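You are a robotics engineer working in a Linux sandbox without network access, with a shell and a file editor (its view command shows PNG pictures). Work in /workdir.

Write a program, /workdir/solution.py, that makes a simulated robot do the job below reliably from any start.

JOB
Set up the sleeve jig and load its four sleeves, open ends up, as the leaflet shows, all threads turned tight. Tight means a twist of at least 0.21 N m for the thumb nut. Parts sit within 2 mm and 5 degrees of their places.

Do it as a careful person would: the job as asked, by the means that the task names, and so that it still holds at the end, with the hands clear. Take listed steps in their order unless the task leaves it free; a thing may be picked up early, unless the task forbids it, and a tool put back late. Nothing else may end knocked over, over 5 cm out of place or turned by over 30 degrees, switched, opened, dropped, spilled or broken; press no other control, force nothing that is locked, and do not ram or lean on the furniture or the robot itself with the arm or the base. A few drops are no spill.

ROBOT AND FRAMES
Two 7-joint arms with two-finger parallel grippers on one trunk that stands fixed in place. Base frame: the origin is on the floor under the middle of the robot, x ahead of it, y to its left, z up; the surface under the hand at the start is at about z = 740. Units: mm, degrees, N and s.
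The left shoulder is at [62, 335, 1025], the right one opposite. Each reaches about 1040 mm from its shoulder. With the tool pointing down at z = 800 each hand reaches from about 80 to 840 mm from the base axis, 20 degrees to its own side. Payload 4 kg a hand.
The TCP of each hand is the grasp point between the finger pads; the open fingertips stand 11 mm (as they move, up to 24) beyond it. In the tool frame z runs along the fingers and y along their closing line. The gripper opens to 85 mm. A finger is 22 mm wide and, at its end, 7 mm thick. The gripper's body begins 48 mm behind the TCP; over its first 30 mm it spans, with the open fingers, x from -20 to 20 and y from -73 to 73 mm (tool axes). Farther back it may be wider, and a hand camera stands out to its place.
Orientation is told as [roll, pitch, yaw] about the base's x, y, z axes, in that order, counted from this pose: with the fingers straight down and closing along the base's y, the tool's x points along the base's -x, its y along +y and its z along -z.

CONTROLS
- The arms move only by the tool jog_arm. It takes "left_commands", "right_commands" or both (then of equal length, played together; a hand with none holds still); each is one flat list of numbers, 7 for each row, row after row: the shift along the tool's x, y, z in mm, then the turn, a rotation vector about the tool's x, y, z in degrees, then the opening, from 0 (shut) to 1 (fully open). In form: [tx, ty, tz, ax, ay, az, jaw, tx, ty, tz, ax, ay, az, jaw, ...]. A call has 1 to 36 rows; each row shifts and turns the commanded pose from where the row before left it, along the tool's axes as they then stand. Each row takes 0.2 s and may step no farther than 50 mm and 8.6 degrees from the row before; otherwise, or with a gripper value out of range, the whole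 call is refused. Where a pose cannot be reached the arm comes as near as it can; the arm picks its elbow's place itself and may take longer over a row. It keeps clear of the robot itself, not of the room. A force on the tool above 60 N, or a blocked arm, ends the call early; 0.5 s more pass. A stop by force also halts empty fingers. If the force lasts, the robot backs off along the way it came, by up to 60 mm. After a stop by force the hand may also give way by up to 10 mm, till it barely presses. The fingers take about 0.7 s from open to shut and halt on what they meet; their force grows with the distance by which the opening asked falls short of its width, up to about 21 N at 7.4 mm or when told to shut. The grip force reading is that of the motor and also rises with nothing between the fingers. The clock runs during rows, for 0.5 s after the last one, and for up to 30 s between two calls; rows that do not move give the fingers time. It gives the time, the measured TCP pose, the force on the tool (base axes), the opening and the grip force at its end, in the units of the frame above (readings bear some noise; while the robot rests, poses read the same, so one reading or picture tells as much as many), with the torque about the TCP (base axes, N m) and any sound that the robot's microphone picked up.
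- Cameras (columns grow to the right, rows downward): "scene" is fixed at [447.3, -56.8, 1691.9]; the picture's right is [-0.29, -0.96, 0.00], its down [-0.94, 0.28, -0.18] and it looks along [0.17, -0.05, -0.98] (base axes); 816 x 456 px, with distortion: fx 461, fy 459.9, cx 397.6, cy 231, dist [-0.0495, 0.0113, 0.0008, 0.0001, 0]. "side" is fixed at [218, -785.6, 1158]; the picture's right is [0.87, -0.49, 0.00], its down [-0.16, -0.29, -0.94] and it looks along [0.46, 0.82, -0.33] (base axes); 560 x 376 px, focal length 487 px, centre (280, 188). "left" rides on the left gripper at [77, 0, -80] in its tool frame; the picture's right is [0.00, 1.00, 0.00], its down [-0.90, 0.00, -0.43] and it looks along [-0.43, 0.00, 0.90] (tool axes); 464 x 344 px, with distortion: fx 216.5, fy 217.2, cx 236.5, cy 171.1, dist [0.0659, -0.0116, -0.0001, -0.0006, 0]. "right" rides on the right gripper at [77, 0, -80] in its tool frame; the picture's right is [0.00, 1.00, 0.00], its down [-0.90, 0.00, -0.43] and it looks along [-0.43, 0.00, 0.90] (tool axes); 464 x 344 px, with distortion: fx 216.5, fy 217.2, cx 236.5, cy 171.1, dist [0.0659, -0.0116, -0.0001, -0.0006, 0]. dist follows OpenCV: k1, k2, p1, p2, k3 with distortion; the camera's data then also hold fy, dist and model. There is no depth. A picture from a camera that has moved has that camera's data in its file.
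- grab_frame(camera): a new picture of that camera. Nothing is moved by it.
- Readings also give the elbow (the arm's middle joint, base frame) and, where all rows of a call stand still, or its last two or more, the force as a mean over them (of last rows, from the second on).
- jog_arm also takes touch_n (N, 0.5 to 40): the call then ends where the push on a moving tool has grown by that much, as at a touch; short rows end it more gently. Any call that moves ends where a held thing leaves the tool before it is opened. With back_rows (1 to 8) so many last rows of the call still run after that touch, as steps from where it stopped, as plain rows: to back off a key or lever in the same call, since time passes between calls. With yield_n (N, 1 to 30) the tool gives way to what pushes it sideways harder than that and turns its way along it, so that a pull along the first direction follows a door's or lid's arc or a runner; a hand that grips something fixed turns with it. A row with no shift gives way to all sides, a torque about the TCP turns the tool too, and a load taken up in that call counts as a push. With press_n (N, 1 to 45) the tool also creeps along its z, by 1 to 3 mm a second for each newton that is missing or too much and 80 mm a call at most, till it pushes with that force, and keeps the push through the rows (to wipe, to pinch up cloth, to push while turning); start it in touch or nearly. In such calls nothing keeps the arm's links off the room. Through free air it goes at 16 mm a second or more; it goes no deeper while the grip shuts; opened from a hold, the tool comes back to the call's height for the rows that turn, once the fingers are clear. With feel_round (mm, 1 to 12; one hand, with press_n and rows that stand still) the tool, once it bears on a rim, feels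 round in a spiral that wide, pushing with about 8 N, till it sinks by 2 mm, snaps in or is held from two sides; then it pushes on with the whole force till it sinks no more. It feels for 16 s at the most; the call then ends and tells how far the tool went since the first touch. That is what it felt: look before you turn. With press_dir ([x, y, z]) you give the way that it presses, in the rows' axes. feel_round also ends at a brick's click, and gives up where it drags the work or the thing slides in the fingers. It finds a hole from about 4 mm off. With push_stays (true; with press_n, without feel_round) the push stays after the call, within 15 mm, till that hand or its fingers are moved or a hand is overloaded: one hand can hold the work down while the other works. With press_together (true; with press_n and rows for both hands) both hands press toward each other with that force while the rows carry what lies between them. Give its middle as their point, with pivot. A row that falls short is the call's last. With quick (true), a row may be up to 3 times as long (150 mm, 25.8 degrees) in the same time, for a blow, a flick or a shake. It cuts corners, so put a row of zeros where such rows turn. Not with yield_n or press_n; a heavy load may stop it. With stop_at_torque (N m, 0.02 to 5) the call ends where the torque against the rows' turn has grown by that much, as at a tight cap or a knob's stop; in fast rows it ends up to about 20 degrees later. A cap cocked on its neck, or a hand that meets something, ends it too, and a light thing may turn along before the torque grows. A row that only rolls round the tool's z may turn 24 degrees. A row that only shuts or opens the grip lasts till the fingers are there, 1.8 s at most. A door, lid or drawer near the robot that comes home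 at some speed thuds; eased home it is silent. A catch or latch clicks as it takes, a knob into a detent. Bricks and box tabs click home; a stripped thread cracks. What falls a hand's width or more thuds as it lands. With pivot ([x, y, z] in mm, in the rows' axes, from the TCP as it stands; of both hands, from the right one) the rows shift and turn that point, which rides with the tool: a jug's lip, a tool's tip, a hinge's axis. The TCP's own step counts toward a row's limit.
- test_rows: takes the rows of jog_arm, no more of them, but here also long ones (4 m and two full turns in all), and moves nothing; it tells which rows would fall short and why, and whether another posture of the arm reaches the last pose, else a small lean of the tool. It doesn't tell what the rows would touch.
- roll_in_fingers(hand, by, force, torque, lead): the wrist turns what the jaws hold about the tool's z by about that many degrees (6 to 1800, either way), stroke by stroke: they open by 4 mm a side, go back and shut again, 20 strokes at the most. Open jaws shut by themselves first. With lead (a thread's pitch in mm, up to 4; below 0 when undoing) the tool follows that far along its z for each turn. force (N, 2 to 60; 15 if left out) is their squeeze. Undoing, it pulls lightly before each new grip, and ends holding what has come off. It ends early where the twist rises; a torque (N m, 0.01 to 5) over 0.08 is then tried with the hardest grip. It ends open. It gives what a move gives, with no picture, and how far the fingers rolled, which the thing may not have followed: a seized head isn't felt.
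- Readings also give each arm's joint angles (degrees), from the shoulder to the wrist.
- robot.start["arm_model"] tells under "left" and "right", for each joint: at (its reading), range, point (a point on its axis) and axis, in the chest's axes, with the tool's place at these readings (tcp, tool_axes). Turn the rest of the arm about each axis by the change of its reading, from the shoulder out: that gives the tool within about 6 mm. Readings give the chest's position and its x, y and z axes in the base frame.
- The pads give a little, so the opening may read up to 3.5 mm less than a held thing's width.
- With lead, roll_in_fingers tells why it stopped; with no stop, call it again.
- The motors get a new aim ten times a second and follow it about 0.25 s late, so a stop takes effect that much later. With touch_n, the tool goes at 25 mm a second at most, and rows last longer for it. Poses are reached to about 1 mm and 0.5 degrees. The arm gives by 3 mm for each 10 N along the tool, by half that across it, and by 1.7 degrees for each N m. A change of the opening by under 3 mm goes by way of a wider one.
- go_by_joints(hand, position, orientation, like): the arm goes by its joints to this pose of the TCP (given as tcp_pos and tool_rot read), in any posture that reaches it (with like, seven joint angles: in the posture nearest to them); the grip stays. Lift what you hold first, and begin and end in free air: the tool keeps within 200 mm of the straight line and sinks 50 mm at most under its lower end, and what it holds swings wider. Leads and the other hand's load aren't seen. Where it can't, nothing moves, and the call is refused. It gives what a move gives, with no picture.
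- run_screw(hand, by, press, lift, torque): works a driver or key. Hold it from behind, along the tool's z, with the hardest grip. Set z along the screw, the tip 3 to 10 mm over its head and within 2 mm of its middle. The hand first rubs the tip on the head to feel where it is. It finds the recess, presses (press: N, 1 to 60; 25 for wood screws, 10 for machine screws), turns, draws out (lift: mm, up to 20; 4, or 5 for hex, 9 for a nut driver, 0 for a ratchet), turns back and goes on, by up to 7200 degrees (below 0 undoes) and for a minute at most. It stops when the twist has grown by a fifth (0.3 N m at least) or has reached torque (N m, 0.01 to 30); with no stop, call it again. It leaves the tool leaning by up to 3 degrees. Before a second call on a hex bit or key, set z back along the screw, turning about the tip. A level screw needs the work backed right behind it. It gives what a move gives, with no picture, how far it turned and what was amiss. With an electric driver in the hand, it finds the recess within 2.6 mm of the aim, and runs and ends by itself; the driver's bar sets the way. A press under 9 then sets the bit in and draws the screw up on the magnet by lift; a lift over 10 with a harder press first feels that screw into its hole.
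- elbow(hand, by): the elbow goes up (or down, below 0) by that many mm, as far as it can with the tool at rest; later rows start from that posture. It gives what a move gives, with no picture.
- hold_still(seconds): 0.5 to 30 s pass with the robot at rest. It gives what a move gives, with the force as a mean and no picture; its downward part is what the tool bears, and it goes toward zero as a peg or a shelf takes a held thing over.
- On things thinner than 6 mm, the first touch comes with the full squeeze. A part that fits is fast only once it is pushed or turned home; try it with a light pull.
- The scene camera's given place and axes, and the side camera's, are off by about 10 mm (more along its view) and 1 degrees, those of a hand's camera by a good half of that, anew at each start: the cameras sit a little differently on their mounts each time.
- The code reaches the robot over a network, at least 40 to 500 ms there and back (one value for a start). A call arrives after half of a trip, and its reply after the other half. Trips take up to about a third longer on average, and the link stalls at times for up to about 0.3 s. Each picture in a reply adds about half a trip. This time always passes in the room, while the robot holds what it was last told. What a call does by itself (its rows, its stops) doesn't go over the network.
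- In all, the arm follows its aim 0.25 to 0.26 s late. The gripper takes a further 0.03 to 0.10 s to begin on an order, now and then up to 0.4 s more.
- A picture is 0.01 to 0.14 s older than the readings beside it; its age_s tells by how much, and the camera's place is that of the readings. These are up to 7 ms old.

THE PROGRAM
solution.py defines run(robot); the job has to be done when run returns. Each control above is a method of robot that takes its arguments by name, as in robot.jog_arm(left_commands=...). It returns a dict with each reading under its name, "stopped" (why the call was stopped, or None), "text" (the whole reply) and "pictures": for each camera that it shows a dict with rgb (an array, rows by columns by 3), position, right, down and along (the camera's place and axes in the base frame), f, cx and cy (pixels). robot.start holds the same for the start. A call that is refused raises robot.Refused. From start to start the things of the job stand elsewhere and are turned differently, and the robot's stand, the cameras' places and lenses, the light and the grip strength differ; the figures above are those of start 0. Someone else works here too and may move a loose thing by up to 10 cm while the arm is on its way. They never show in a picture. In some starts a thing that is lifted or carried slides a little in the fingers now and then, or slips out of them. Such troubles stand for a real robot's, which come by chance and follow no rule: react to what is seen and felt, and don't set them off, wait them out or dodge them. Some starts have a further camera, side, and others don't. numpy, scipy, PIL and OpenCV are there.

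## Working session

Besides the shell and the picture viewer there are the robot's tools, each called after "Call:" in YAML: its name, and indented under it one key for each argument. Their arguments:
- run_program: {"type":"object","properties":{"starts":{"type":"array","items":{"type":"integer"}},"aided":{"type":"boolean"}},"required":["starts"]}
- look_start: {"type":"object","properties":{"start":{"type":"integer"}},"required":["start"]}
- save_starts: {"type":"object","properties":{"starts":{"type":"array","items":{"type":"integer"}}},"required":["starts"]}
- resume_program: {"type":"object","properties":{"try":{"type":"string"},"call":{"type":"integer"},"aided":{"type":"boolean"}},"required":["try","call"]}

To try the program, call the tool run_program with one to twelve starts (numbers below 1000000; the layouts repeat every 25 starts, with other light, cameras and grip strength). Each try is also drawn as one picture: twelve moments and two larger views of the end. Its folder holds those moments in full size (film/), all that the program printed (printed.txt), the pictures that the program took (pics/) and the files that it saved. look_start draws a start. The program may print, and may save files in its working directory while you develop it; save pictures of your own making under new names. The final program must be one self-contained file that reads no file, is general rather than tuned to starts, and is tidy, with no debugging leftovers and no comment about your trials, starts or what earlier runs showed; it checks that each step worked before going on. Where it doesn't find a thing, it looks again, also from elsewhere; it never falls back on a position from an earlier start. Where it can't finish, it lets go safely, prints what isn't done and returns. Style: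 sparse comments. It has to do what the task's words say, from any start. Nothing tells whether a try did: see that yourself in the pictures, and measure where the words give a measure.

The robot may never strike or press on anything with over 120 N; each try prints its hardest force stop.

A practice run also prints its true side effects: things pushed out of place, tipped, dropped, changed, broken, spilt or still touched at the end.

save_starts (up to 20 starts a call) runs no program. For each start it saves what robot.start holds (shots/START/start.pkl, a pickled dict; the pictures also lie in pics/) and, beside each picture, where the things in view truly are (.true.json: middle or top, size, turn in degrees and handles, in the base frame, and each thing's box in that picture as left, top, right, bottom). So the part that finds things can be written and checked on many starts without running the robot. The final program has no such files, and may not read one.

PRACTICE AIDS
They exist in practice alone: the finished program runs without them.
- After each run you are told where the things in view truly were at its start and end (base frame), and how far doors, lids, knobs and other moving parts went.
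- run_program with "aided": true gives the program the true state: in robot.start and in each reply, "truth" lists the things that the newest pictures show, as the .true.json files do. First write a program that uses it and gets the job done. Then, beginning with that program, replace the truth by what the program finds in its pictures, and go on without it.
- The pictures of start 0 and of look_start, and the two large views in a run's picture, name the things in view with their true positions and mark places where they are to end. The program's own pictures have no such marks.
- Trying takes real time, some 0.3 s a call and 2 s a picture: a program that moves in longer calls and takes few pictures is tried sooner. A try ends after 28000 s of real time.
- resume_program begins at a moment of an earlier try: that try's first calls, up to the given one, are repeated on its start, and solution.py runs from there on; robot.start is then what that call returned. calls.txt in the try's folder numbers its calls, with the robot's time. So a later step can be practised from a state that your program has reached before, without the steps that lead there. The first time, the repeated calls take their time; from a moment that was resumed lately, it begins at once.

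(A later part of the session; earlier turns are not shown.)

View /tmp/m.png

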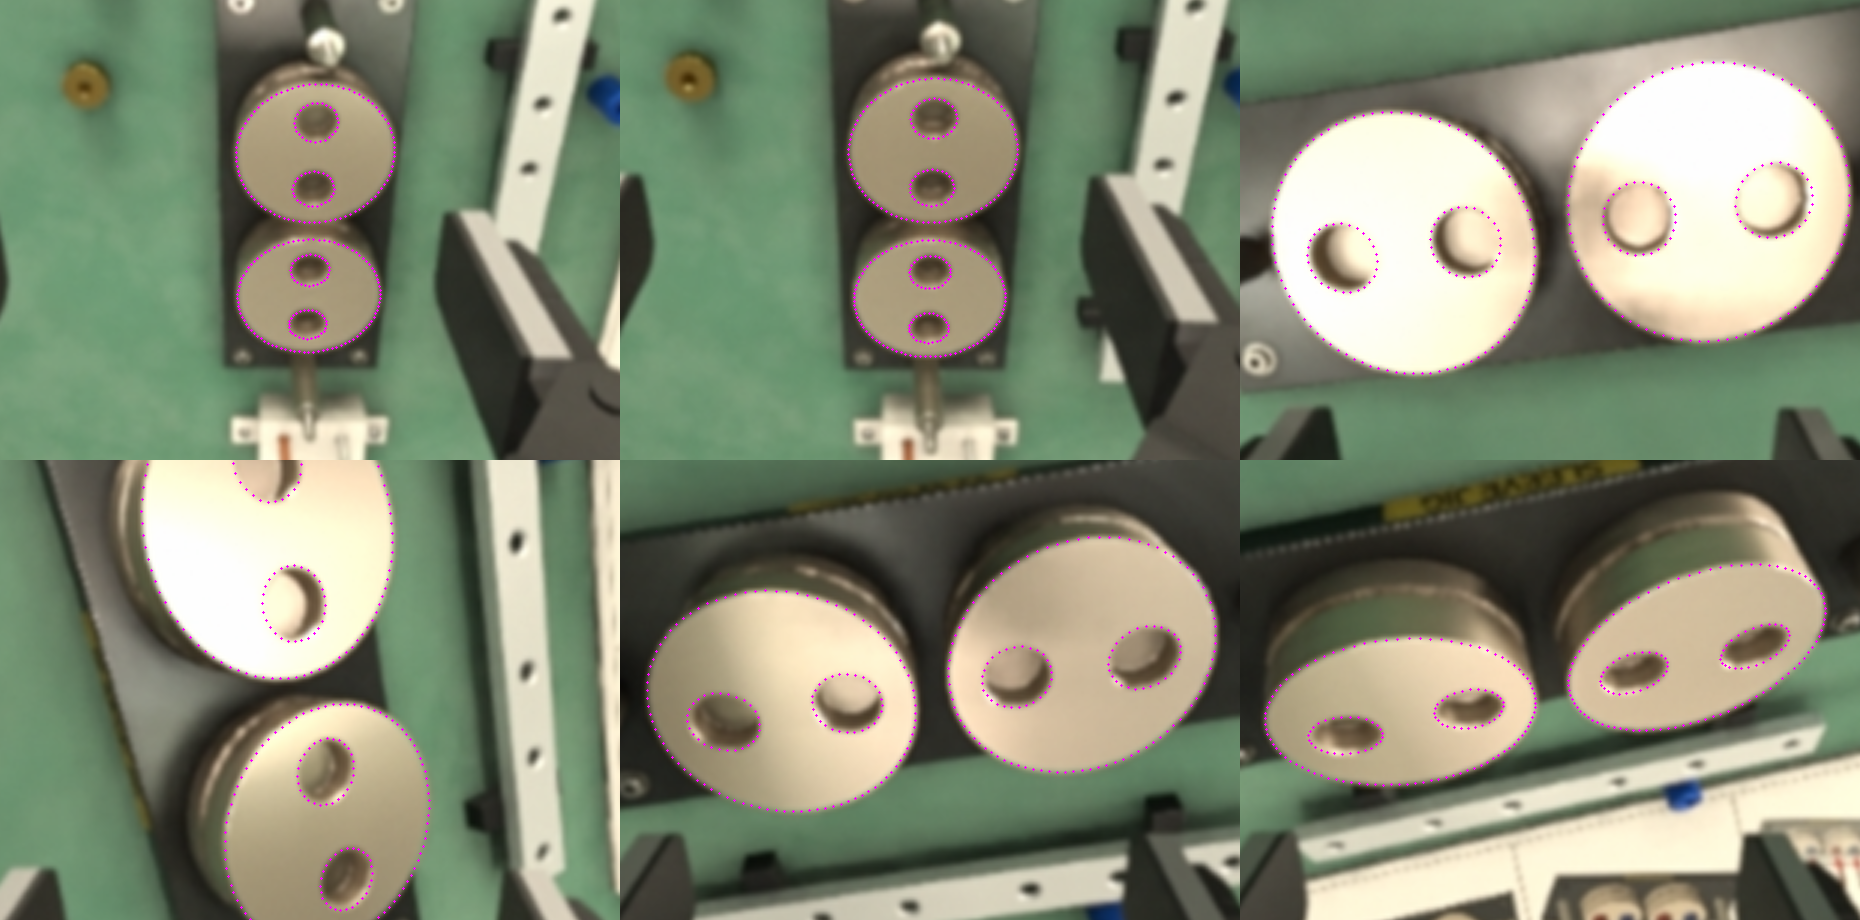

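```bash
cd /workdir; ls -la . dev runs; wc -l dev/*.py; cat dev/build.sh; cat dev/p1_core.py dev/p2_vision.py
```

```text
.:
total 92
drwxr-xr-x  8 agent agent  4096 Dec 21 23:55 .
drwxr-xr-x 22 root  root   4096 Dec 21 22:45 ..
drwxr-xr-x  2 agent agent  4096 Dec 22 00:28 __pycache__
drwxr-xr-x  2 agent agent  4096 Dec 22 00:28 dev
drwxr-xr-x  2 agent agent  4096 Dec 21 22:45 pics
drwxr-xr-x 14 agent agent  4096 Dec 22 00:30 runs
drwxr-xr-x 27 agent agent  4096 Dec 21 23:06 shots
-rw-r--r--  1 agent agent 60430 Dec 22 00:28 solution.py
drwxr-xr-x  3 agent agent  4096 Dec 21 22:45 start0

dev:
total 104
drwxr-xr-x 2 agent agent  4096 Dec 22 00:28 .
drwxr-xr-x 8 agent agent  4096 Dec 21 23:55 ..
-rw-r--r-- 1 agent agent  2424 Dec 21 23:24 base.py
-rwxr-xr-x 1 agent agent   229 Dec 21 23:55 build.sh
-rw-r--r-- 1 agent agent  1489 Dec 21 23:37 collect.py
-rw-r--r-- 1 agent agent  2685 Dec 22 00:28 exp1.py
-rw-r--r-- 1 agent agent   598 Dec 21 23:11 mont.py
-rw-r--r-- 1 agent agent  2410 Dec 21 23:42 off.py
-rw-r--r-- 1 agent agent  2590 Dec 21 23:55 p1_core.py
-rw-r--r-- 1 agent agent 17533 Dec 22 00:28 p2_vision.py
-rw-r--r-- 1 agent agent  6956 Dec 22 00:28 p3_hand.py
-rw-r--r-- 1 agent agent  6641 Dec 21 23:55 p4_world.py
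-rw-r--r-- 1 agent agent  3956 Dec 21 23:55 p4b_find.py
-rw-r--r-- 1 agent agent 17570 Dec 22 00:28 p5_job.py
-rw-r--r-- 1 agent agent  2630 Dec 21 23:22 vis.py
-rw-r--r-- 1 agent agent  2499 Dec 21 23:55 wrap.py

runs:
total 56
drwxr-xr-x 14 agent agent 4096 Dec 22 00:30 .
drwxr-xr-x  8 agent agent 4096 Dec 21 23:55 ..
drwxr-xr-x  3 agent agent 4096 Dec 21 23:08 003_start8
drwxr-xr-x  4 agent agent 4096 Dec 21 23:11 004_start0
drwxr-xr-x  4 agent agent 4096 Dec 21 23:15 005_start0
drwxr-xr-x  4 agent agent 4096 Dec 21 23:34 006_start0
drwxr-xr-x  4 agent agent 4096 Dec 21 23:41 007_start1
drwxr-xr-x  4 agent agent 4096 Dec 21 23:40 007_start10
drwxr-xr-x  4 agent agent 4096 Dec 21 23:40 007_start14
drwxr-xr-x  4 agent agent 4096 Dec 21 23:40 007_start8
drwxr-xr-x  4 agent agent 4096 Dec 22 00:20 008_start0
drwxr-xr-x  4 agent agent 4096 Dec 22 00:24 008_start1
drwxr-xr-x  4 agent agent 4096 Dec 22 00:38 009_start22
drwxr-xr-x  4 agent agent 4096 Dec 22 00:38 009_start4
   46 dev/base.py
   32 dev/collect.py
   45 dev/exp1.py
   11 dev/mont.py
   41 dev/off.py
  105 dev/p1_core.py
  347 dev/p2_vision.py
  154 dev/p3_hand.py
  141 dev/p4_world.py
   81 dev/p4b_find.py
  365 dev/p5_job.py
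   45 dev/vis.py
   43 dev/wrap.py
 1456 total
#!/bin/sh
cd /workdir; cat dev/p1_core.py dev/p2_vision.py dev/p3_hand.py dev/p4_world.py dev/p4b_find.py dev/p5_job.py dev/wrap.py $@ > solution.py; python3 -m py_compile solution.py; python3 -m pyflakes solution.py 2>/dev/null
"""Sets up the sleeve jig: nests, guide bridge, thumb nuts, then the four sleeves."""
import functools
import itertools

import cv2
import numpy as np
from scipy.ndimage import map_coordinates
from scipy.optimize import least_squares
from scipy.spatial.transform import Rotation

X, Y, Z = np.eye(3)
TOOL_DOWN = np.diag([-1.0, 1.0, -1.0])
WRIST_TO_TCP = 309.5
REACH = 716.0


class Setback(Exception):
    """A step did not work; looking again may mend it."""


def norm(v):
    return np.linalg.norm(v, axis=-1)


def cross(a, b):
    return np.array([a[1] * b[2] - a[2] * b[1], a[2] * b[0] - a[0] * b[2], a[0] * b[1] - a[1] * b[0]], float)


def unit(v):
    return v / np.maximum(norm(v), 1e-9)[..., None]


def flat(v):
    return np.asarray(v, float) * [1, 1, 0]


def turn(degrees):
    return cv2.Rodrigues(np.radians(np.asarray(degrees, float)))[0]


def turn_of(matrix):
    return Rotation.from_matrix(matrix).as_rotvec(degrees=True)


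def angle(a, b):
    return np.degrees(np.arctan2(norm(cross(a, b)), np.dot(a, b)))


def swing(a, b):
    """The smallest rotation that takes direction a to direction b, as a vector."""
    return unit(cross(a, b)) * angle(a, b)


def bearing(v):
    return np.degrees(np.arctan2(v[1], v[0]))


def grid(*axes):
    return np.stack(np.meshgrid(*axes, indexing="ij"), -1).reshape(-1, len(axes)).astype(float)


def steps(half, step):
    n = int(round(half / step))
    return np.arange(-n, n + 1) * float(step)


class Pose:
    def __init__(self, pos, rot=np.eye(3)):
        self.pos, self.rot = np.array(pos, float), np.array(rot, float)

    def __call__(self, points):
        return np.asarray(points, float) @ self.rot.T + self.pos

    def __matmul__(self, other):
        return Pose(self(other.pos), self.rot @ other.rot)

    def __add__(self, shift):
        return Pose(self.pos + shift, self.rot)

    def local(self, points):
        return (np.asarray(points, float) - self.pos) @ self.rot

    def inverse(self):
        return Pose(-self.pos @ self.rot, self.rot.T)

    def nudged(self, twist, axes=np.eye(3)):
        return Pose(self.pos + axes @ twist[:3], turn(axes @ twist[3:]) @ self.rot)

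    @property
    def axis(self):
        return self.rot[:, 2]


def tool_rot(yaw, lean=np.zeros(3)):
    return turn(lean) @ turn(yaw * Z) @ TOOL_DOWN


def yaw_and_lean(rot):
    lean = swing(-Z, rot[:, 2])
    return bearing(-(turn(-lean) @ rot)[:, 0]), lean


def tip_length(opening):
    """How far the fingertips stand beyond the TCP."""
    return np.interp(opening, [0, 22, 43, 64, 85], [24.0, 23.4, 21.4, 17.4, 11.0])


# Shapes, in mm. The jig's origin is midway between the discs' top faces; its y runs to the left.
BENCH = -45.0
POCKET_FLOOR = -12.0
POST_SHOULDER = 24.0
STUD_TOP = 41.0
NEST_FLOOR = -4.5
HOLDER = np.array([10.0, -225.0, -19.0])
HOLE_FLOOR = -20.0
HOLDER_HOLES = grid([-22, 22], [-20, 20], [0])
POSTS = (128.0, -128.0)
STATIONS = ((74.0, "blue", "aluminium"), (30.0, "red", "copper"), (-30.0, "blue", "aluminium"), (-74.0, "red", "copper"))


def ring(radius, z, count, y=0.0):
    a = np.arange(count) * 2 * np.pi / count
    return np.c_[radius * np.cos(a), y + radius * np.sin(a), 0 * a + z, -np.sin(a), np.cos(a), 0 * a]


def segment(a, b, count):
    a, b = np.array(a, float), np.array(b, float)
    return np.c_[a + (np.arange(count)[:, None] + 0.5) / count * (b - a), np.tile(unit(b - a), (count, 1))]


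def rectangle(half_x, half_y, z, spacing):
    corners = [(half_x, half_y, z), (-half_x, half_y, z), (-half_x, -half_y, z), (half_x, -half_y, z)]
    return np.vstack([segment(a, b, int(norm(np.subtract(a, b)) / spacing))
                      for a, b in zip(corners, corners[1:] + corners[:1])])


def jig_outline(eye):
    return np.vstack([ring(45.7, 0, 90, y) for y in (-52, 52)] + [ring(12.2, 0, 28, y) for y, _, _ in STATIONS])


def holder_outline(eye):
    return np.vstack([rectangle(40, 37.5, 0, 4)] + [ring(5, 0, 12) + np.r_[hole, 0, 0, 0] for hole in HOLDER_HOLES])


class Cylinder:
    """A round part, its axis along z and its open end at +z."""

    def __init__(self, name, colour, radius, height, rim, bore, through, grip_depth):
        self.name, self.colour, self.radius, self.height = name, colour, radius, height
        self.rim, self.bore, self.through, self.grip_depth = rim, bore, through, grip_depth
        self.width, self.half = 2 * radius, np.array([radius, radius, height / 2])

    def outline(self, eye):
        half, parts = self.height / 2, []
        for end in (1, -1):
            count = int(np.clip(3.3 * self.radius, 20, 40))
            if end * eye[2] > half + 0.15 * norm(eye):
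                parts.append(ring(self.rim, end * half, count))
                if self.bore and (end > 0 or self.through):
                    parts.append(ring(self.bore, end * half, 20))
            else:
                arc = ring(self.radius, end * half, count)
                parts.append(arc[arc[:, :2] @ eye[:2] > self.radius ** 2])
        distance = norm(eye[:2])
        if distance > 0.2 * norm(eye):
            for side in (1, -1):
                a = np.arctan2(eye[1], eye[0]) + side * np.arccos(self.radius / distance)
                foot = self.radius * np.array([np.cos(a), np.sin(a), 0])
                parts.append(segment(foot - half * Z, foot + half * Z, int(self.height / 2.2)))
        return np.vstack(parts)

    def surface(self):
        return np.vstack([ring(self.radius, z, 12)[:, :3] for z in np.linspace(-0.5, 0.5, 6) * self.height])


class Bar:
    """The guide bridge, its length along y."""
    name, colour, width, height, radius, through = "guide bridge", "grey", 30.0, 10.0, 0.0, True
    half = np.array([15.0, 144.0, 5.0])
    holes = POSTS + tuple(y for y, _, _ in STATIONS)

    def outline(self, eye):
        parts = [rectangle(14.8, 143.8, 5, 4)] + [ring(6.0, 5, 16, y) for y in self.holes]
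        if abs(eye[0]) > 30:
            parts.append(segment((15 * np.sign(eye[0]), -144, -5), (15 * np.sign(eye[0]), 144, -5), 36))
        return np.vstack(parts)

    def surface(self):
        return grid([-15, 15], steps(144, 8), [-5, 5])


NESTS = {colour: Cylinder(f"{colour} nest", colour, 11.0, 26.0, 10.6, 6.0, False, 12.0) for colour in ("red", "blue")}
SLEEVES = {metal: Cylinder(f"{metal} sleeve", metal, 4.0, 65.0, 3.8, 0, False, 17.0) for metal in ("copper", "aluminium")}
NUT = Cylinder("thumb nut", "brass", 14.0, 16.0, 13.4, 4.9, True, 13.5)
BRIDGE = Bar()


def finger_hulls(opening):
    """Corner points of the convex pieces of both fingers, in the tool frame."""
    half, tip = opening / 2, tip_length(opening)
    pieces = [(11, [(half, tip), (half + 7.5, tip), (half + 8, tip - 15), (half + 15, tip - 38), (half, tip - 38)]),
              (18, [(half + 1, tip - 39), (half + 19, tip - 37), (62 + half / 4, -56), (62 + half / 4, -80), (12, -80)])]
    return [np.array([(x, side * y, z) for y, z in profile for x in (-depth, depth)])
            for depth, profile in pieces for side in (1, -1)]


class View:
    """A picture of a hand camera. `mount` is the correction to where that camera is said to sit."""

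    def __init__(self, picture, mount, tool, opening):
        self.focal = np.array([picture["f"], picture.get("fy", picture["f"])])
        self.centre = np.array([picture["cx"], picture["cy"]])
        self.dist = np.array(picture.get("dist", np.zeros(5)), float)
        self.stated = Pose(picture["position"], np.c_[picture["right"], picture["down"], picture["along"]])
        self.tool, self.opening = tool, opening
        self.raw = cv2.GaussianBlur(picture["rgb"].astype(np.float32), (0, 0), 0.6)
        self.size = np.array(self.raw.shape[1::-1])
        self.remount(mount)
        self.sort_colours()
        self.find_edges()

    def remount(self, mount):
        self.camera = self.stated @ Pose(mount[:3], turn(mount[3:]))
        mask = np.ones(self.raw.shape[:2], np.uint8)
        for hull in finger_hulls(self.opening):
            cv2.fillConvexPoly(mask, cv2.convexHull(np.round(self.project(self.tool(hull))).astype(np.int32)), 0)
        mask[:2], mask[-2:], mask[:, :3], mask[:, -2:] = 0, 0, 0, 0
        self.free = mask > 0

    def sort_colours(self):
        """Colour classes, with the green mat as the reference for the colour cast."""
        smooth = cv2.GaussianBlur(self.raw, (0, 0), 0.7) + 4
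        red, blue = np.log(smooth[..., 0] / smooth[..., 1]), np.log(smooth[..., 2] / smooth[..., 1])
        mat = (red < -0.17) & (red > -0.8) & (blue < 0.08) & (smooth[..., 1] > 50)
        self.light = smooth[..., 1] / (np.median(smooth[..., 1][mat]) if mat.any() else 128)
        if mat.sum() > 500:
            unclipped = np.clip((259 - smooth[..., 1:].max(-1)) / 20, 0, 1)
            red = red - unclipped * (np.median(red[mat]) + 0.36)
            blue = blue - unclipped * (np.median(blue[mat]) + 0.25)
        pale = (np.abs(red) < 0.21) & (np.abs(blue + 0.03) < 0.25) & (self.light > 0.6)
        self.colours = {
            "bench": (np.abs(red + 0.42) < 0.22) & (np.abs(blue + 0.25) < 0.2) & (self.light > 0.2),
            "grey": pale,
            "aluminium": pale,
            "red": (red > 0.4) & (blue > -0.4 * red),
            "blue": (blue > 0.25) & (red < -0.3),
            "copper": (red > 0.25) & (blue < np.minimum(-0.25, -0.4 * red)),
            "brass": (red > -0.12) & (red < 0.4) & (blue < np.where(smooth[..., 0] > 235, -0.17, -0.36)),
        }

    def find_edges(self):
        """Edge direction (doubled angle) times a strength that saturates."""
        image = np.log(self.raw + 30)
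        gx, gy = (cv2.Sobel(image, cv2.CV_32F, *d, scale=1 / 8) for d in ((1, 0), (0, 1)))
        field = np.dstack([(gx * gx - gy * gy).sum(-1), 2 * (gx * gy).sum(-1)])
        strength = norm(field)[..., None]
        self.field = cv2.GaussianBlur(field / (strength + 0.07 ** 2), (0, 0), 0.8)

    def project(self, points, camera=None):
        q = (camera or self.camera).local(points)
        x, y = q[..., 0] / np.maximum(q[..., 2], 1), q[..., 1] / np.maximum(q[..., 2], 1)
        k1, k2, p1, p2, k3 = self.dist
        r = np.minimum(x * x + y * y, 2.5)
        gain = 1 + r * (k1 + r * (k2 + r * k3)) + 2 * (p1 * y + p2 * x)
        return np.clip(np.stack([x * gain + p2 * r, y * gain + p1 * r], -1) * self.focal + self.centre, -3000, 3000)

    def ray(self, pixel):
        matrix = np.array([[self.focal[0], 0, self.centre[0]], [0, self.focal[1], self.centre[1]], [0, 0, 1]])
        return unit(self.camera.rot @ [*cv2.undistortPoints(np.array([[pixel]], float), matrix, self.dist).ravel(), 1])

    def on_level(self, pixel, z):
        ray = self.ray(pixel)
        return self.camera.pos + ray * (z - self.camera.pos[2]) / min(ray[2], -0.05)

    def at(self, image, pixels):
        index = np.clip(np.round(pixels), 0, self.size - 1).astype(int)
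        return image[index[..., 1], index[..., 0]]

    def sees(self, points):
        return self.at(self.free, self.project(points))

    def share(self, colour, points):
        """The part of the visible points that has this colour."""
        pixels = self.project(points)
        seen = self.at(self.free, pixels)
        return self.at(self.colours[colour], pixels)[seen].sum() / max(seen.sum(), 0.3 * len(points))

    def trace(self, outline, pose, floor=-np.inf):
        """The outline's visible points in its own frame, their pixels and their normals in the picture."""
        model = outline(pose.local(self.camera.pos))
        points = pose(model[:, :3])
        pixels = self.project(points)
        tangents = unit(self.project(pose(model[:, :3] + 0.1 * model[:, 3:])) - pixels)
        keep = self.at(self.free, pixels) & (points[:, 2] > floor)
        return model[keep, :3], pixels[keep], np.c_[tangents[:, 1], -tangents[:, 0]][keep]

    def edge_match(self, pixels, normals):
        doubled = np.c_[normals[:, 0] ** 2 - normals[:, 1] ** 2, 2 * normals[:, 0] * normals[:, 1]]
        return (self.at(self.field, pixels) * doubled).sum(-1) * self.at(self.free, pixels)

    def nearest_edges(self, pixels, normals, span):
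        """The strongest edge near each pixel along its normal, and whether there is one."""
        t = steps(span + 1, 0.25)
        xy = pixels[:, None] + normals[:, None] * t[:, None]
        profile = np.stack([map_coordinates(self.raw[..., c], [xy[..., 1], xy[..., 0]], order=1, mode="nearest")
                            for c in range(3)], -1)
        slope, t = norm(profile[:, 4:] - profile[:, :-4]), t[2:-2]
        best = np.clip((slope * np.exp(-0.5 * (t / span) ** 2)).argmax(1), 2, len(t) - 3)
        before, peak, after = (slope[np.arange(len(best)), best + d] for d in (-2, 0, 2))
        offset = t[best] + np.clip(0.25 * (before - after) / np.minimum(before - 2 * peak + after, -1e-6), -0.5, 0.5)
        found = (peak > 3 + 0.02 * profile.mean((1, 2))) & (peak >= before) & (peak >= after)
        return pixels + normals * offset[:, None], found


def search(views, outline, poses, shifts, floor=-np.inf):
    """The pose and shift at which the outline lies best on edges, with its score."""
    best = (-1.0, poses[0])
    for pose in poses:
        total, count = np.zeros(len(shifts)), 0
        for view in views:
            points, _, normals = view.trace(outline, pose, floor)
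            total += view.edge_match(view.project(pose(points) + shifts[:, None]), normals).sum(-1)
            count += len(points)
        score = total / max(count, 30)
        if score.max() > best[0]:
            best = (score.max(), pose + shifts[score.argmax()])
    return best


def matches(view, outline, pose, span, floor=-np.inf):
    points, pixels, normals = view.trace(outline, pose, floor)
    if not len(points):
        return points, pixels, normals, 0
    edges, found = view.nearest_edges(pixels, normals, span)
    return points[found], edges[found], normals[found], len(points)


def refine(views, outline, pose, spread, axes=np.eye(3), floor=-np.inf, spans=(3, 2, 1.5, 1.2)):
    """Fits the outline to edges. `spread` is the doubt in shift and turn about `axes`.

    Returns the pose and the part of the outline that lies on an edge."""
    spread, twist = np.maximum(spread, 1e-3), np.zeros(6)
    for span in spans:
        found = [matches(view, outline, pose.nudged(twist, axes), span, floor) for view in views]

        def errors(twist):
            moved = pose.nudged(twist, axes)
            return np.concatenate([((view.project(moved(points)) - edges) * normals).sum(1)
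                                   for view, (points, edges, normals, _) in zip(views, found)])
        for _ in range(3):
            error = errors(twist)
            slope = np.stack([errors(twist + 0.01 * d) - error for d in np.eye(6)], 1) / 0.01
            weight = 1 / (1 + (error / (0.3 * span)) ** 2)
            twist = twist - np.linalg.solve(slope.T * weight @ slope + np.diag(spread ** -2),
                                            slope.T @ (weight * error) + twist / spread ** 2)
    return pose.nudged(twist, axes), (np.abs(errors(twist)) < 0.7).sum() / max(sum(f[3] for f in found), 30)


def spot_jig(view, z):
    """Looks for the two discs on the level z."""
    places = grid(np.arange(300, 950, 3), np.arange(-600, 450, 3), [z])
    places = places[view.sees(places)]
    middle = Pose(view.on_level(view.centre * [1, 0.7], z))
    rim = ring(45.7, 0, 32)
    normals = view.project(middle(rim[:, :3] + 0.1 * rim[:, 3:])) - view.project(middle(rim[:, :3]))
    score = view.edge_match(view.project(places[:, None] + rim[:, :3]), unit(normals[:, ::-1] * [1, -1])).mean(1)
    peaks = []
    for _ in range(8):
        peaks.append(places[score.argmax()])
        score[norm(places - peaks[-1]) < 15] = -1
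    best = (0.0, None)
    for a, b in itertools.combinations(peaks, 2):
        if abs(norm(a - b) - 104) < 14:
            pose = Pose((a + b) / 2, turn(((bearing(a - b)) % 180 - 90) * Z))
            best = max(best, fit_jig([view], pose, 6)[::-1], key=lambda fit: fit[0])
    return best[1] if best[0] > 0.5 else None


def fit_jig(views, guess, doubt):
    poses = [guess.nudged(np.r_[0, 0, dz, 0, 0, yaw]) for dz in (-9, -4.5, 0, 4.5, 9) for yaw in (-2, 0, 2)]
    _, pose = search(views, jig_outline, poses, grid(steps(doubt, 1.5), steps(doubt, 1.5), [0]))
    return refine(views, jig_outline, pose, [9, 9, 9, 1, 1, 3])


def calibrate(views, jig, jig_known):
    """The camera's mount and the jig's pose from several views of the jig, and how well they agree."""
    found = []
    for view in views:
        pose, support = fit_jig([view], jig, 21)
        found.append(matches(view, jig_outline, pose, 1.5) if support > 0.45 else None)
    views, found = [v for v, f in zip(views, found) if f], [f for f in found if f]
    if len(views) < 2:
        return np.zeros(6), jig, 0.0
    spread = np.r_[8, 8, 8, 1.5, 1.5, 1.5, [1, 1, 0.5, 0.02] if jig_known else [50] * 4]

    def jig_at(p):
        return jig.nudged(np.r_[p[6:9], 0, 0, p[9]])

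    def errors(p):
        mount, pose = Pose(p[:3], turn(p[3:6])), jig_at(p)
        return np.concatenate([((view.project(pose(points), view.stated @ mount) - edges) * normals).sum(1)
                               for view, (points, edges, normals, _) in zip(views, found)] + [0.3 * p / spread])
    p = least_squares(errors, np.zeros(10), loss="soft_l1").x
    for span in (2, 1.5, 1.2):
        for view in views:
            view.remount(p[:6])
        found = [matches(view, jig_outline, jig_at(p), span) for view in views]
        p = least_squares(errors, p, loss="cauchy", f_scale=0.3).x
    return p[:6], jig_at(p), (np.abs(errors(p)[:-10]) < 0.7).sum() / sum(f[3] for f in found)


def blobs(view, colour):
    """Middle pixel and area of each patch of this colour that is wholly in view."""
    mask = cv2.morphologyEx(view.colours[colour].astype(np.uint8), cv2.MORPH_CLOSE, np.ones((3, 3), np.uint8))
    count, labels, stats, middles = cv2.connectedComponentsWithStats(mask)
    cut = np.bincount(labels[~view.free], minlength=count)
    return [(middles[i], stats[i, 4]) for i in range(1, count) if stats[i, 4] > 15 and cut[i] < 0.2 * stats[i, 4]]


class Chart:
    """Several views laid together on one level, seen from above."""
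    CELL = 2.0

    def __init__(self, views, centre, z, reach=440):
        side = steps(reach, self.CELL)
        self.places = (grid(side, side, [0]) + [centre[0], centre[1], z]).reshape(len(side), len(side), 3)
        seen, bench, pale = np.zeros((3, len(side), len(side)), np.float32)
        for view in views:
            pixels = view.project(self.places)
            weight = view.at(view.free, pixels) * unit(view.camera.pos - self.places)[..., 2] ** 4
            seen += weight
            bench += weight * view.at(view.colours["bench"], pixels)
            pale += weight * view.at(view.colours["grey"], pixels)
        self.bench, self.pale = bench / (seen + 1e-3), pale / (seen + 1e-3)

    def best_match(self, pale_boxes, bench_boxes, yaws, allowed):
        """Where boxes (x, y, half x, half y) are best filled with pale and with bench colour."""
        side = steps(max(max(abs(x) + hx, abs(y) + hy) for x, y, hx, hy in pale_boxes + bench_boxes) * 1.15, self.CELL)
        cells = grid(side, side, [0]).reshape(len(side), len(side), 3)
        allowed, best = allowed(self.places), (-1.0, None)
        for yaw in yaws:
            local, score = cells @ turn(yaw * Z), allowed.astype(np.float32)
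            for layer, boxes in ((self.pale, pale_boxes), (self.bench, bench_boxes)):
                kernel = sum((np.abs(local[..., 0] - x) <= hx) & (np.abs(local[..., 1] - y) <= hy) for x, y, hx, hy in boxes)
                score = score * cv2.filter2D(layer, -1, (kernel / kernel.sum()).astype(np.float32))
            if score.max() > best[0]:
                best = (score.max(), Pose(self.places.reshape(-1, 3)[score.argmax()], turn(yaw * Z)))
        return best

    def is_bare(self, points):
        index = np.clip(np.round((points - self.places[0, 0]) / self.CELL), 0, len(self.bench) - 1).astype(int)
        return self.bench[index[:, 0], index[:, 1]].mean() > 0.85
```

```bash
cd /workdir; cat dev/p3_hand.py dev/p4_world.py
```

```text
class Hand:
    """One arm, its gripper and its camera."""

    def __init__(self, robot, name):
        self.robot, self.name = robot, name
        self.side = 1 if name == "left" else -1
        start = robot.start
        self.shoulder = start["chest position"] + np.array(start["arm_model"][name]["point"][1]) @ start["chest axes"]
        self.mount = np.zeros(6)
        self.jig = None
        self.jaw = 85.0
        self.load = None
        self.parked = False
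        self.read(start)
        self.lose_aim()

    def lose_aim(self):
        self.aim, self.doubt = self.pose, 4.0

    def read(self, reply):
        def get(key):
            return reply[f"{self.name}_{key}"]
        rot = Rotation.from_euler("xyz", get("tool_rot"), degrees=True).as_matrix() @ TOOL_DOWN
        self.pose = Pose(get("tcp_pos"), rot)
        self.opening = get("opening")
        self.last_joint = get("joint angles")[6]
        self.force = np.array(reply.get(f"{self.name}_mean force", get("wrist_force")))
        self.torque = np.array(get("ft_torque"))
        return reply

    def to_wrist(self, pose):
        return pose.pos - WRIST_TO_TCP * pose.axis - self.shoulder

    def outward(self, point):
        return unit(flat(point - self.shoulder))

    def winding(self, pose):
        """How far the last joint is turned from the stop at which the camera faces the shoulder."""
        return (self.side * (yaw_and_lean(pose.rot)[0] - bearing(self.to_wrist(pose))) + 15) % 360 - 15

    def reaches(self, pose):
        return 250 < norm(self.to_wrist(pose)) < REACH and 8 < self.winding(pose) < 315

    def drawn_in(self, pose):
        """The pose, brought toward the shoulder if it is too far off."""
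        wrist = self.to_wrist(pose)
        return pose + -unit(flat(wrist)) * max(0.0, norm(flat(wrist)) - np.sqrt(REACH ** 2 - wrist[2] ** 2) + 1)

    def facing(self, point, winding, lean=0.0):
        """A tool orientation over the point, leaning away from the shoulder."""
        out = self.outward(point)
        return tool_rot(bearing(out) + self.side * winding, lean * cross(out, Z))

    def path(self, start, goal, wound, step):
        yaw0, lean0 = yaw_and_lean(start.rot)
        yaw1, lean1 = yaw_and_lean(goal.rot)
        spin = (yaw1 - yaw0 + 180) % 360 - 180
        if abs(spin) > 20:
            needed = self.side * (self.winding(goal) - wound) + bearing(self.to_wrist(goal)) - bearing(self.to_wrist(start))
            spin += 360 * round((needed - spin) / 360)
        count = int(np.ceil(max(norm(goal.pos - start.pos) / step, (abs(spin) + norm(lean1 - lean0)) / 8.0, 1e-3)))
        speed = np.ones(count) if count < 3 else np.r_[0.35, 0.7, np.ones(count - 2), 0.7, 0.35]
        return [Pose(start.pos + s * (goal.pos - start.pos), tool_rot(yaw0 + s * spin, lean0 + s * (lean1 - lean0)))
                for s in np.cumsum(speed) / speed.sum()]

    def play(self, poses, **options):
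        """Sends the poses as rows. Returns True if a touch, or the torque asked for, ended them."""
        for first in range(0, len(poses), 36):
            batch = poses[first:first + 36]
            reply = self.read(self.robot.jog_arm(**self.rows(batch), **options))
            stopped = reply["stopped"] or ""
            short = any("out of reach" in key for key in reply)
            if "on the row's line" in stopped:
                way = unit(batch[-1].pos - self.aim.pos)
                self.aim = Pose(self.aim.pos + way * (way @ (self.pose.pos - self.aim.pos)), batch[-1].rot)
                self.doubt += 0.3
            elif stopped or short:
                self.lose_aim()
            else:
                self.aim = batch[-1]
            if self.load and ("left the tool" in stopped or self.opening < self.load.kind.width / 3):
                name, self.load = self.load.kind.name, None
                raise Setback(f"the {name} slipped out of the fingers")
            if "was asked" in stopped:
                return True
            if stopped or short:
                raise Setback(f"the {self.name} hand was stopped: {stopped or 'out of reach'}")
        return False

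    def course(self, goals, step):
        poses, start = [], self.aim
        wound = self.winding(start)
        wound += 360 * round((165 - self.last_joint - wound) / 360)
        for goal in goals:
            poses += self.path(start, goal, wound, step)
            start, wound = goal, self.winding(goal)
        return poses

    def rows(self, poses):
        moves = [a.inverse() @ b for a, b in zip([self.aim] + poses, poses)]
        rows = [float(v) for move in moves for v in (*move.pos, *turn_of(move.rot), min(self.jaw / 85.0, 1.0))]
        return {f"{self.name}_commands": rows}

    def can_go(self, *goals):
        poses = self.course(goals, 40)
        return "fall short" not in self.robot.test_rows(**self.rows(poses[::-1 - len(poses) // 36][::-1]))["text"]

    def move(self, *goals, step=None):
        """Goes through the poses in free air and comes to rest at the last."""
        self.doubt += 0.02 + (0.003 * norm(goals[-1].pos - self.aim.pos)) ** 2
        self.play(self.course(goals, step or (25 if self.load else 42)) + [goals[-1]] * 2)
        gain = self.doubt / (self.doubt + 0.4)
        self.aim = self.aim.nudged(gain * np.r_[self.pose.pos - self.aim.pos, turn_of(self.pose.rot @ self.aim.rot.T)])
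        self.doubt *= 1 - gain

    def settle(self, goal, tolerance=0.55):
        """Works off what the joints' friction leaves of the way to a pose near by."""
        for gain in (1.0, 0.7, 0.7, 0.5):
            shift, twist = goal.pos - self.pose.pos, turn_of(goal.rot @ self.pose.rot.T)
            if norm(shift * [1, 1, 0.5]) < tolerance and norm(twist) < 0.45:
                return
            target = self.aim.nudged(gain * np.r_[shift, twist])
            self.play(self.course([target], 10) + [target])

    def feel(self, goal, force, step=5.0):
        """Goes slowly to the pose. Returns True if a touch ended that."""
        return self.play(self.course([goal], step) + [goal], touch_n=force)

    def feel_for_hole(self, width):
        self.read(self.robot.jog_arm(**self.rows([self.aim] * 2), press_n=10, feel_round=width,
                                     press_dir=[float(v) for v in -Z @ self.pose.rot]))
        self.lose_aim()
        self.feel(self.aim + -4 * Z, 2, 1.5)

    def screw(self, by, lead, torque):
        self.load = None
        reply = self.read(self.robot.roll_in_fingers(hand=self.name, by=by, lead=lead, torque=torque))
        self.jaw = self.opening
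        self.lose_aim()
        return reply

    def open(self, width):
        self.jaw, self.load = width, None
        self.play([self.aim])

    def shut(self):
        self.jaw = 0.0
        self.play([self.aim])

    def look(self):
        picture = self.robot.grab_frame(camera=self.name)["pictures"][self.name]
        return View(picture, self.mount, self.pose, self.opening)


class Solid:
    """A box whose upright edges are rounded by `radius`."""

    def __init__(self, pose, half, radius=0.0):
        self.pose, self.half, self.radius = pose, np.array(half, float), radius

    def distance(self, points):
        q = np.abs(self.pose.local(points)) - self.half
        around = q[..., :2] + self.radius
        side = norm(np.maximum(around, 0)) + np.minimum(around.max(-1), 0) - self.radius
        return np.hypot(np.maximum(side, 0), np.maximum(q[..., 2], 0)) + np.minimum(np.maximum(side, q[..., 2]), 0)


class Thing(Solid):
    def __init__(self, kind, pose):
        super().__init__(pose, kind.half, kind.radius)
        self.kind = kind


class Slot:
    """A part's place in the jig's frame. It first meets the jig `depth` above there."""

    def __init__(self, kind, y, bottom, entry, max_lean):
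        self.kind, self.depth, self.max_lean = kind, entry - bottom, max_lean
        self.seat = Pose([0, y, bottom + kind.height / 2])
        self.thing = None

    def __str__(self):
        y = self.seat.pos[1]
        return self.kind.name + (f" {abs(y):.0f} mm {'left' if y > 0 else 'right'} of the middle" if y else "")


def fixtures(jig, holder):
    def block(frame, x, y, half_x, half_y, low, high, radius=0.0):
        return Solid(frame @ Pose([x, y, (low + high) / 2]), (half_x, half_y, (high - low) / 2), radius)
    solids = [block(jig, 0, 0, 2000, 2000, BENCH - 100, BENCH), block(jig, 0, 0, 57.5, 150, BENCH, -33),
              block(jig, 0, -600, 130, 250, BENCH, 15),
              block(holder, 0, 0, 40, 37.5, -26, 0), block(holder, 0, 0, 66, 11, -26, -20)]
    for side in (1, -1):
        solids += [block(jig, 0, 52 * side, 46.5, 46.5, -33, 0, 46.5), block(jig, 135, 100 * side, 30, 7, BENCH, -31),
                   block(jig, 0, 128 * side, 9, 9, -33, POST_SHOULDER, 9), block(jig, 0, 128 * side, 4, 4, 0, STUD_TOP, 4)]
        solids += [block(jig, x, 137 * side, 6, 6, -33, -29, 6) for x in (-44, 44)]
    return solids


def leaflet_solid(lower_edge):
    return Solid(lower_edge @ Pose([0, 0, 0], turn(30 * Y)) @ Pose([20, 0, 148]), (22, 218, 155))


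@functools.lru_cache
def hand_cloud(opening):
    """Points on the outside of the fingers, the gripper, its camera and the wrist, in the tool frame."""
    points = []
    for hull, spacing in zip(finger_hulls(opening), (5, 5, 11, 11)):
        profile = hull[::2]
        for a, b in zip(profile, np.roll(profile, -1, 0)):
            line = np.linspace(a, b, int(norm(b - a) / spacing) + 2)[:-1]
            points += [line * [across, 1, 1] for across in np.linspace(-1, 1, int(2 * abs(a[0]) / spacing) + 1)]
    points += [ring(radius, z, 16)[:, :3] for radius, z in ((38, -78), (40, -110), (48, -150), (48, -200), (50, -260))]
    points += [grid([62, 80, 98], [-18, 0, 18], [-70, -90, -112]), grid([60, 90, 120], [-40, 0, 40], [-130, -165]),
               grid([-62], [-28, 0, 28], [-95, -120, -145])]
    return np.vstack(points)


def gaps(points, solids, limit):
    """The distance from the points to each solid that may be within the limit."""
    middle = points.mean(0)
    size = norm(points - middle).max()
    return np.array([solid.distance(points).min() for solid in solids if solid.distance(middle) < size + limit] + [limit])


def crowding(points, solids):
    near = gaps(points, solids, 10.0)
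    return np.inf if near.min() < 0.5 else 0.6 * (np.maximum(10 - near, 0) ** 2).sum()


def frame_along(axis, yaw=0.0):
    return turn(swing(Z, axis)) @ turn(yaw * Z) if axis[2] > -0.99 else turn(180 * X) @ turn(yaw * Z)


def lean_of(tool):
    return angle(tool.axis, -Z)


def grasps(thing, bench):
    """Ways to grip a thing: (tool pose, cost)."""
    kind, pose = thing.kind, thing.pose

    def tool(tips, closing, along):
        across = cross(closing, along)
        lowest = tips[2] - 11 * abs(across[2]) - (kind.width / 2 + 12) * abs(closing[2])
        return Pose(tips + max(0.0, bench + 1.5 - lowest) * Z - tip_length(kind.width) * along, np.c_[across, closing, along])
    if kind is BRIDGE:
        length = pose.rot[:, 1]
        across = unit(cross(length, Z))
        down = cross(length, across)
        for side, roll, pitch, shift in itertools.product((1, -1), steps(32, 8), (0, 12, -12), (0, 25, -25)):
            rot = turn(roll * length) @ turn(pitch * across)
            if abs(rot @ down @ pose.axis) > 0.8:
                yield (tool(pose.pos + shift * length + 10 * rot @ down, side * rot @ across, rot @ down),
                       2 * abs(roll) + abs(pitch) + 0.8 * abs(shift))
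    elif abs(pose.axis[2]) > 0.75:
        up = pose.axis * np.sign(pose.axis[2])
        inverted = pose.axis[2] < 0 and not kind.through
        for yaw, lean in itertools.product(range(0, 360, 15), (0, 10, -10, 20, -20, 32, -32, 48, -48)):
            forward, closing, _ = frame_along(up, yaw).T
            sine = np.sin(np.radians(lean))
            tips = pose.pos + up * (kind.height / 2 - kind.grip_depth + 11 * abs(sine)) + 7 * sine * forward
            yield (tool(tips, closing, turn(-lean * closing) @ -up), abs(lean) + (150 if inverted and abs(lean) < 40 else 0))
    else:
        across = unit(cross(pose.axis, Z))
        for side, end in itertools.product((1, -1), (1, -1) if kind.through else (1,)):
            for lean, cost in ((48, 0), (54, 4), (40, 8), (35, 14), (0, 150), (20, 160), (-20, 160), (-35, 170)):
                along = turn(-lean * end * across) @ cross(across, pose.axis) * -1
                along = along if along[2] < 0 else -along
                middle = pose.pos + end * pose.axis * max(kind.height / 2 - 14, 0) * (cost < 100)
                yield tool(middle + 9 * along, side * across, along), cost


def held(thing, tool):
    """The thing in the tool's frame, as the pads will hold it."""
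    pose = tool.inverse() @ thing.pose
    if thing.kind.through and pose.axis[2] > 0:
        pose = pose @ Pose([0, 0, 0], turn(180 * Y))
    straight = pose.rot[:, 1] if thing.kind is BRIDGE else pose.axis
    return Thing(thing.kind, Pose(pose.pos * [1, 0, 1], turn(swing(straight, straight * [1, 0, 1])) @ pose.rot))


def seatings(seat, load):
    """The tool poses that put the held part at `seat`."""
    back = load.pose.inverse()
    return [seat @ Pose([0, 0, 0], turn(spin * Z)) @ back for spin in range(0, 360, 180 if load.kind is BRIDGE else 15)]


def nearest_seating(seat, load, tool):
    if load.kind is BRIDGE:
        return max(seatings(seat, load), key=lambda pose: np.trace(pose.rot.T @ tool.rot))
    part = tool @ load.pose
    return Pose(seat.pos, turn(swing(part.axis, seat.axis)) @ part.rot) @ load.pose.inverse()
```

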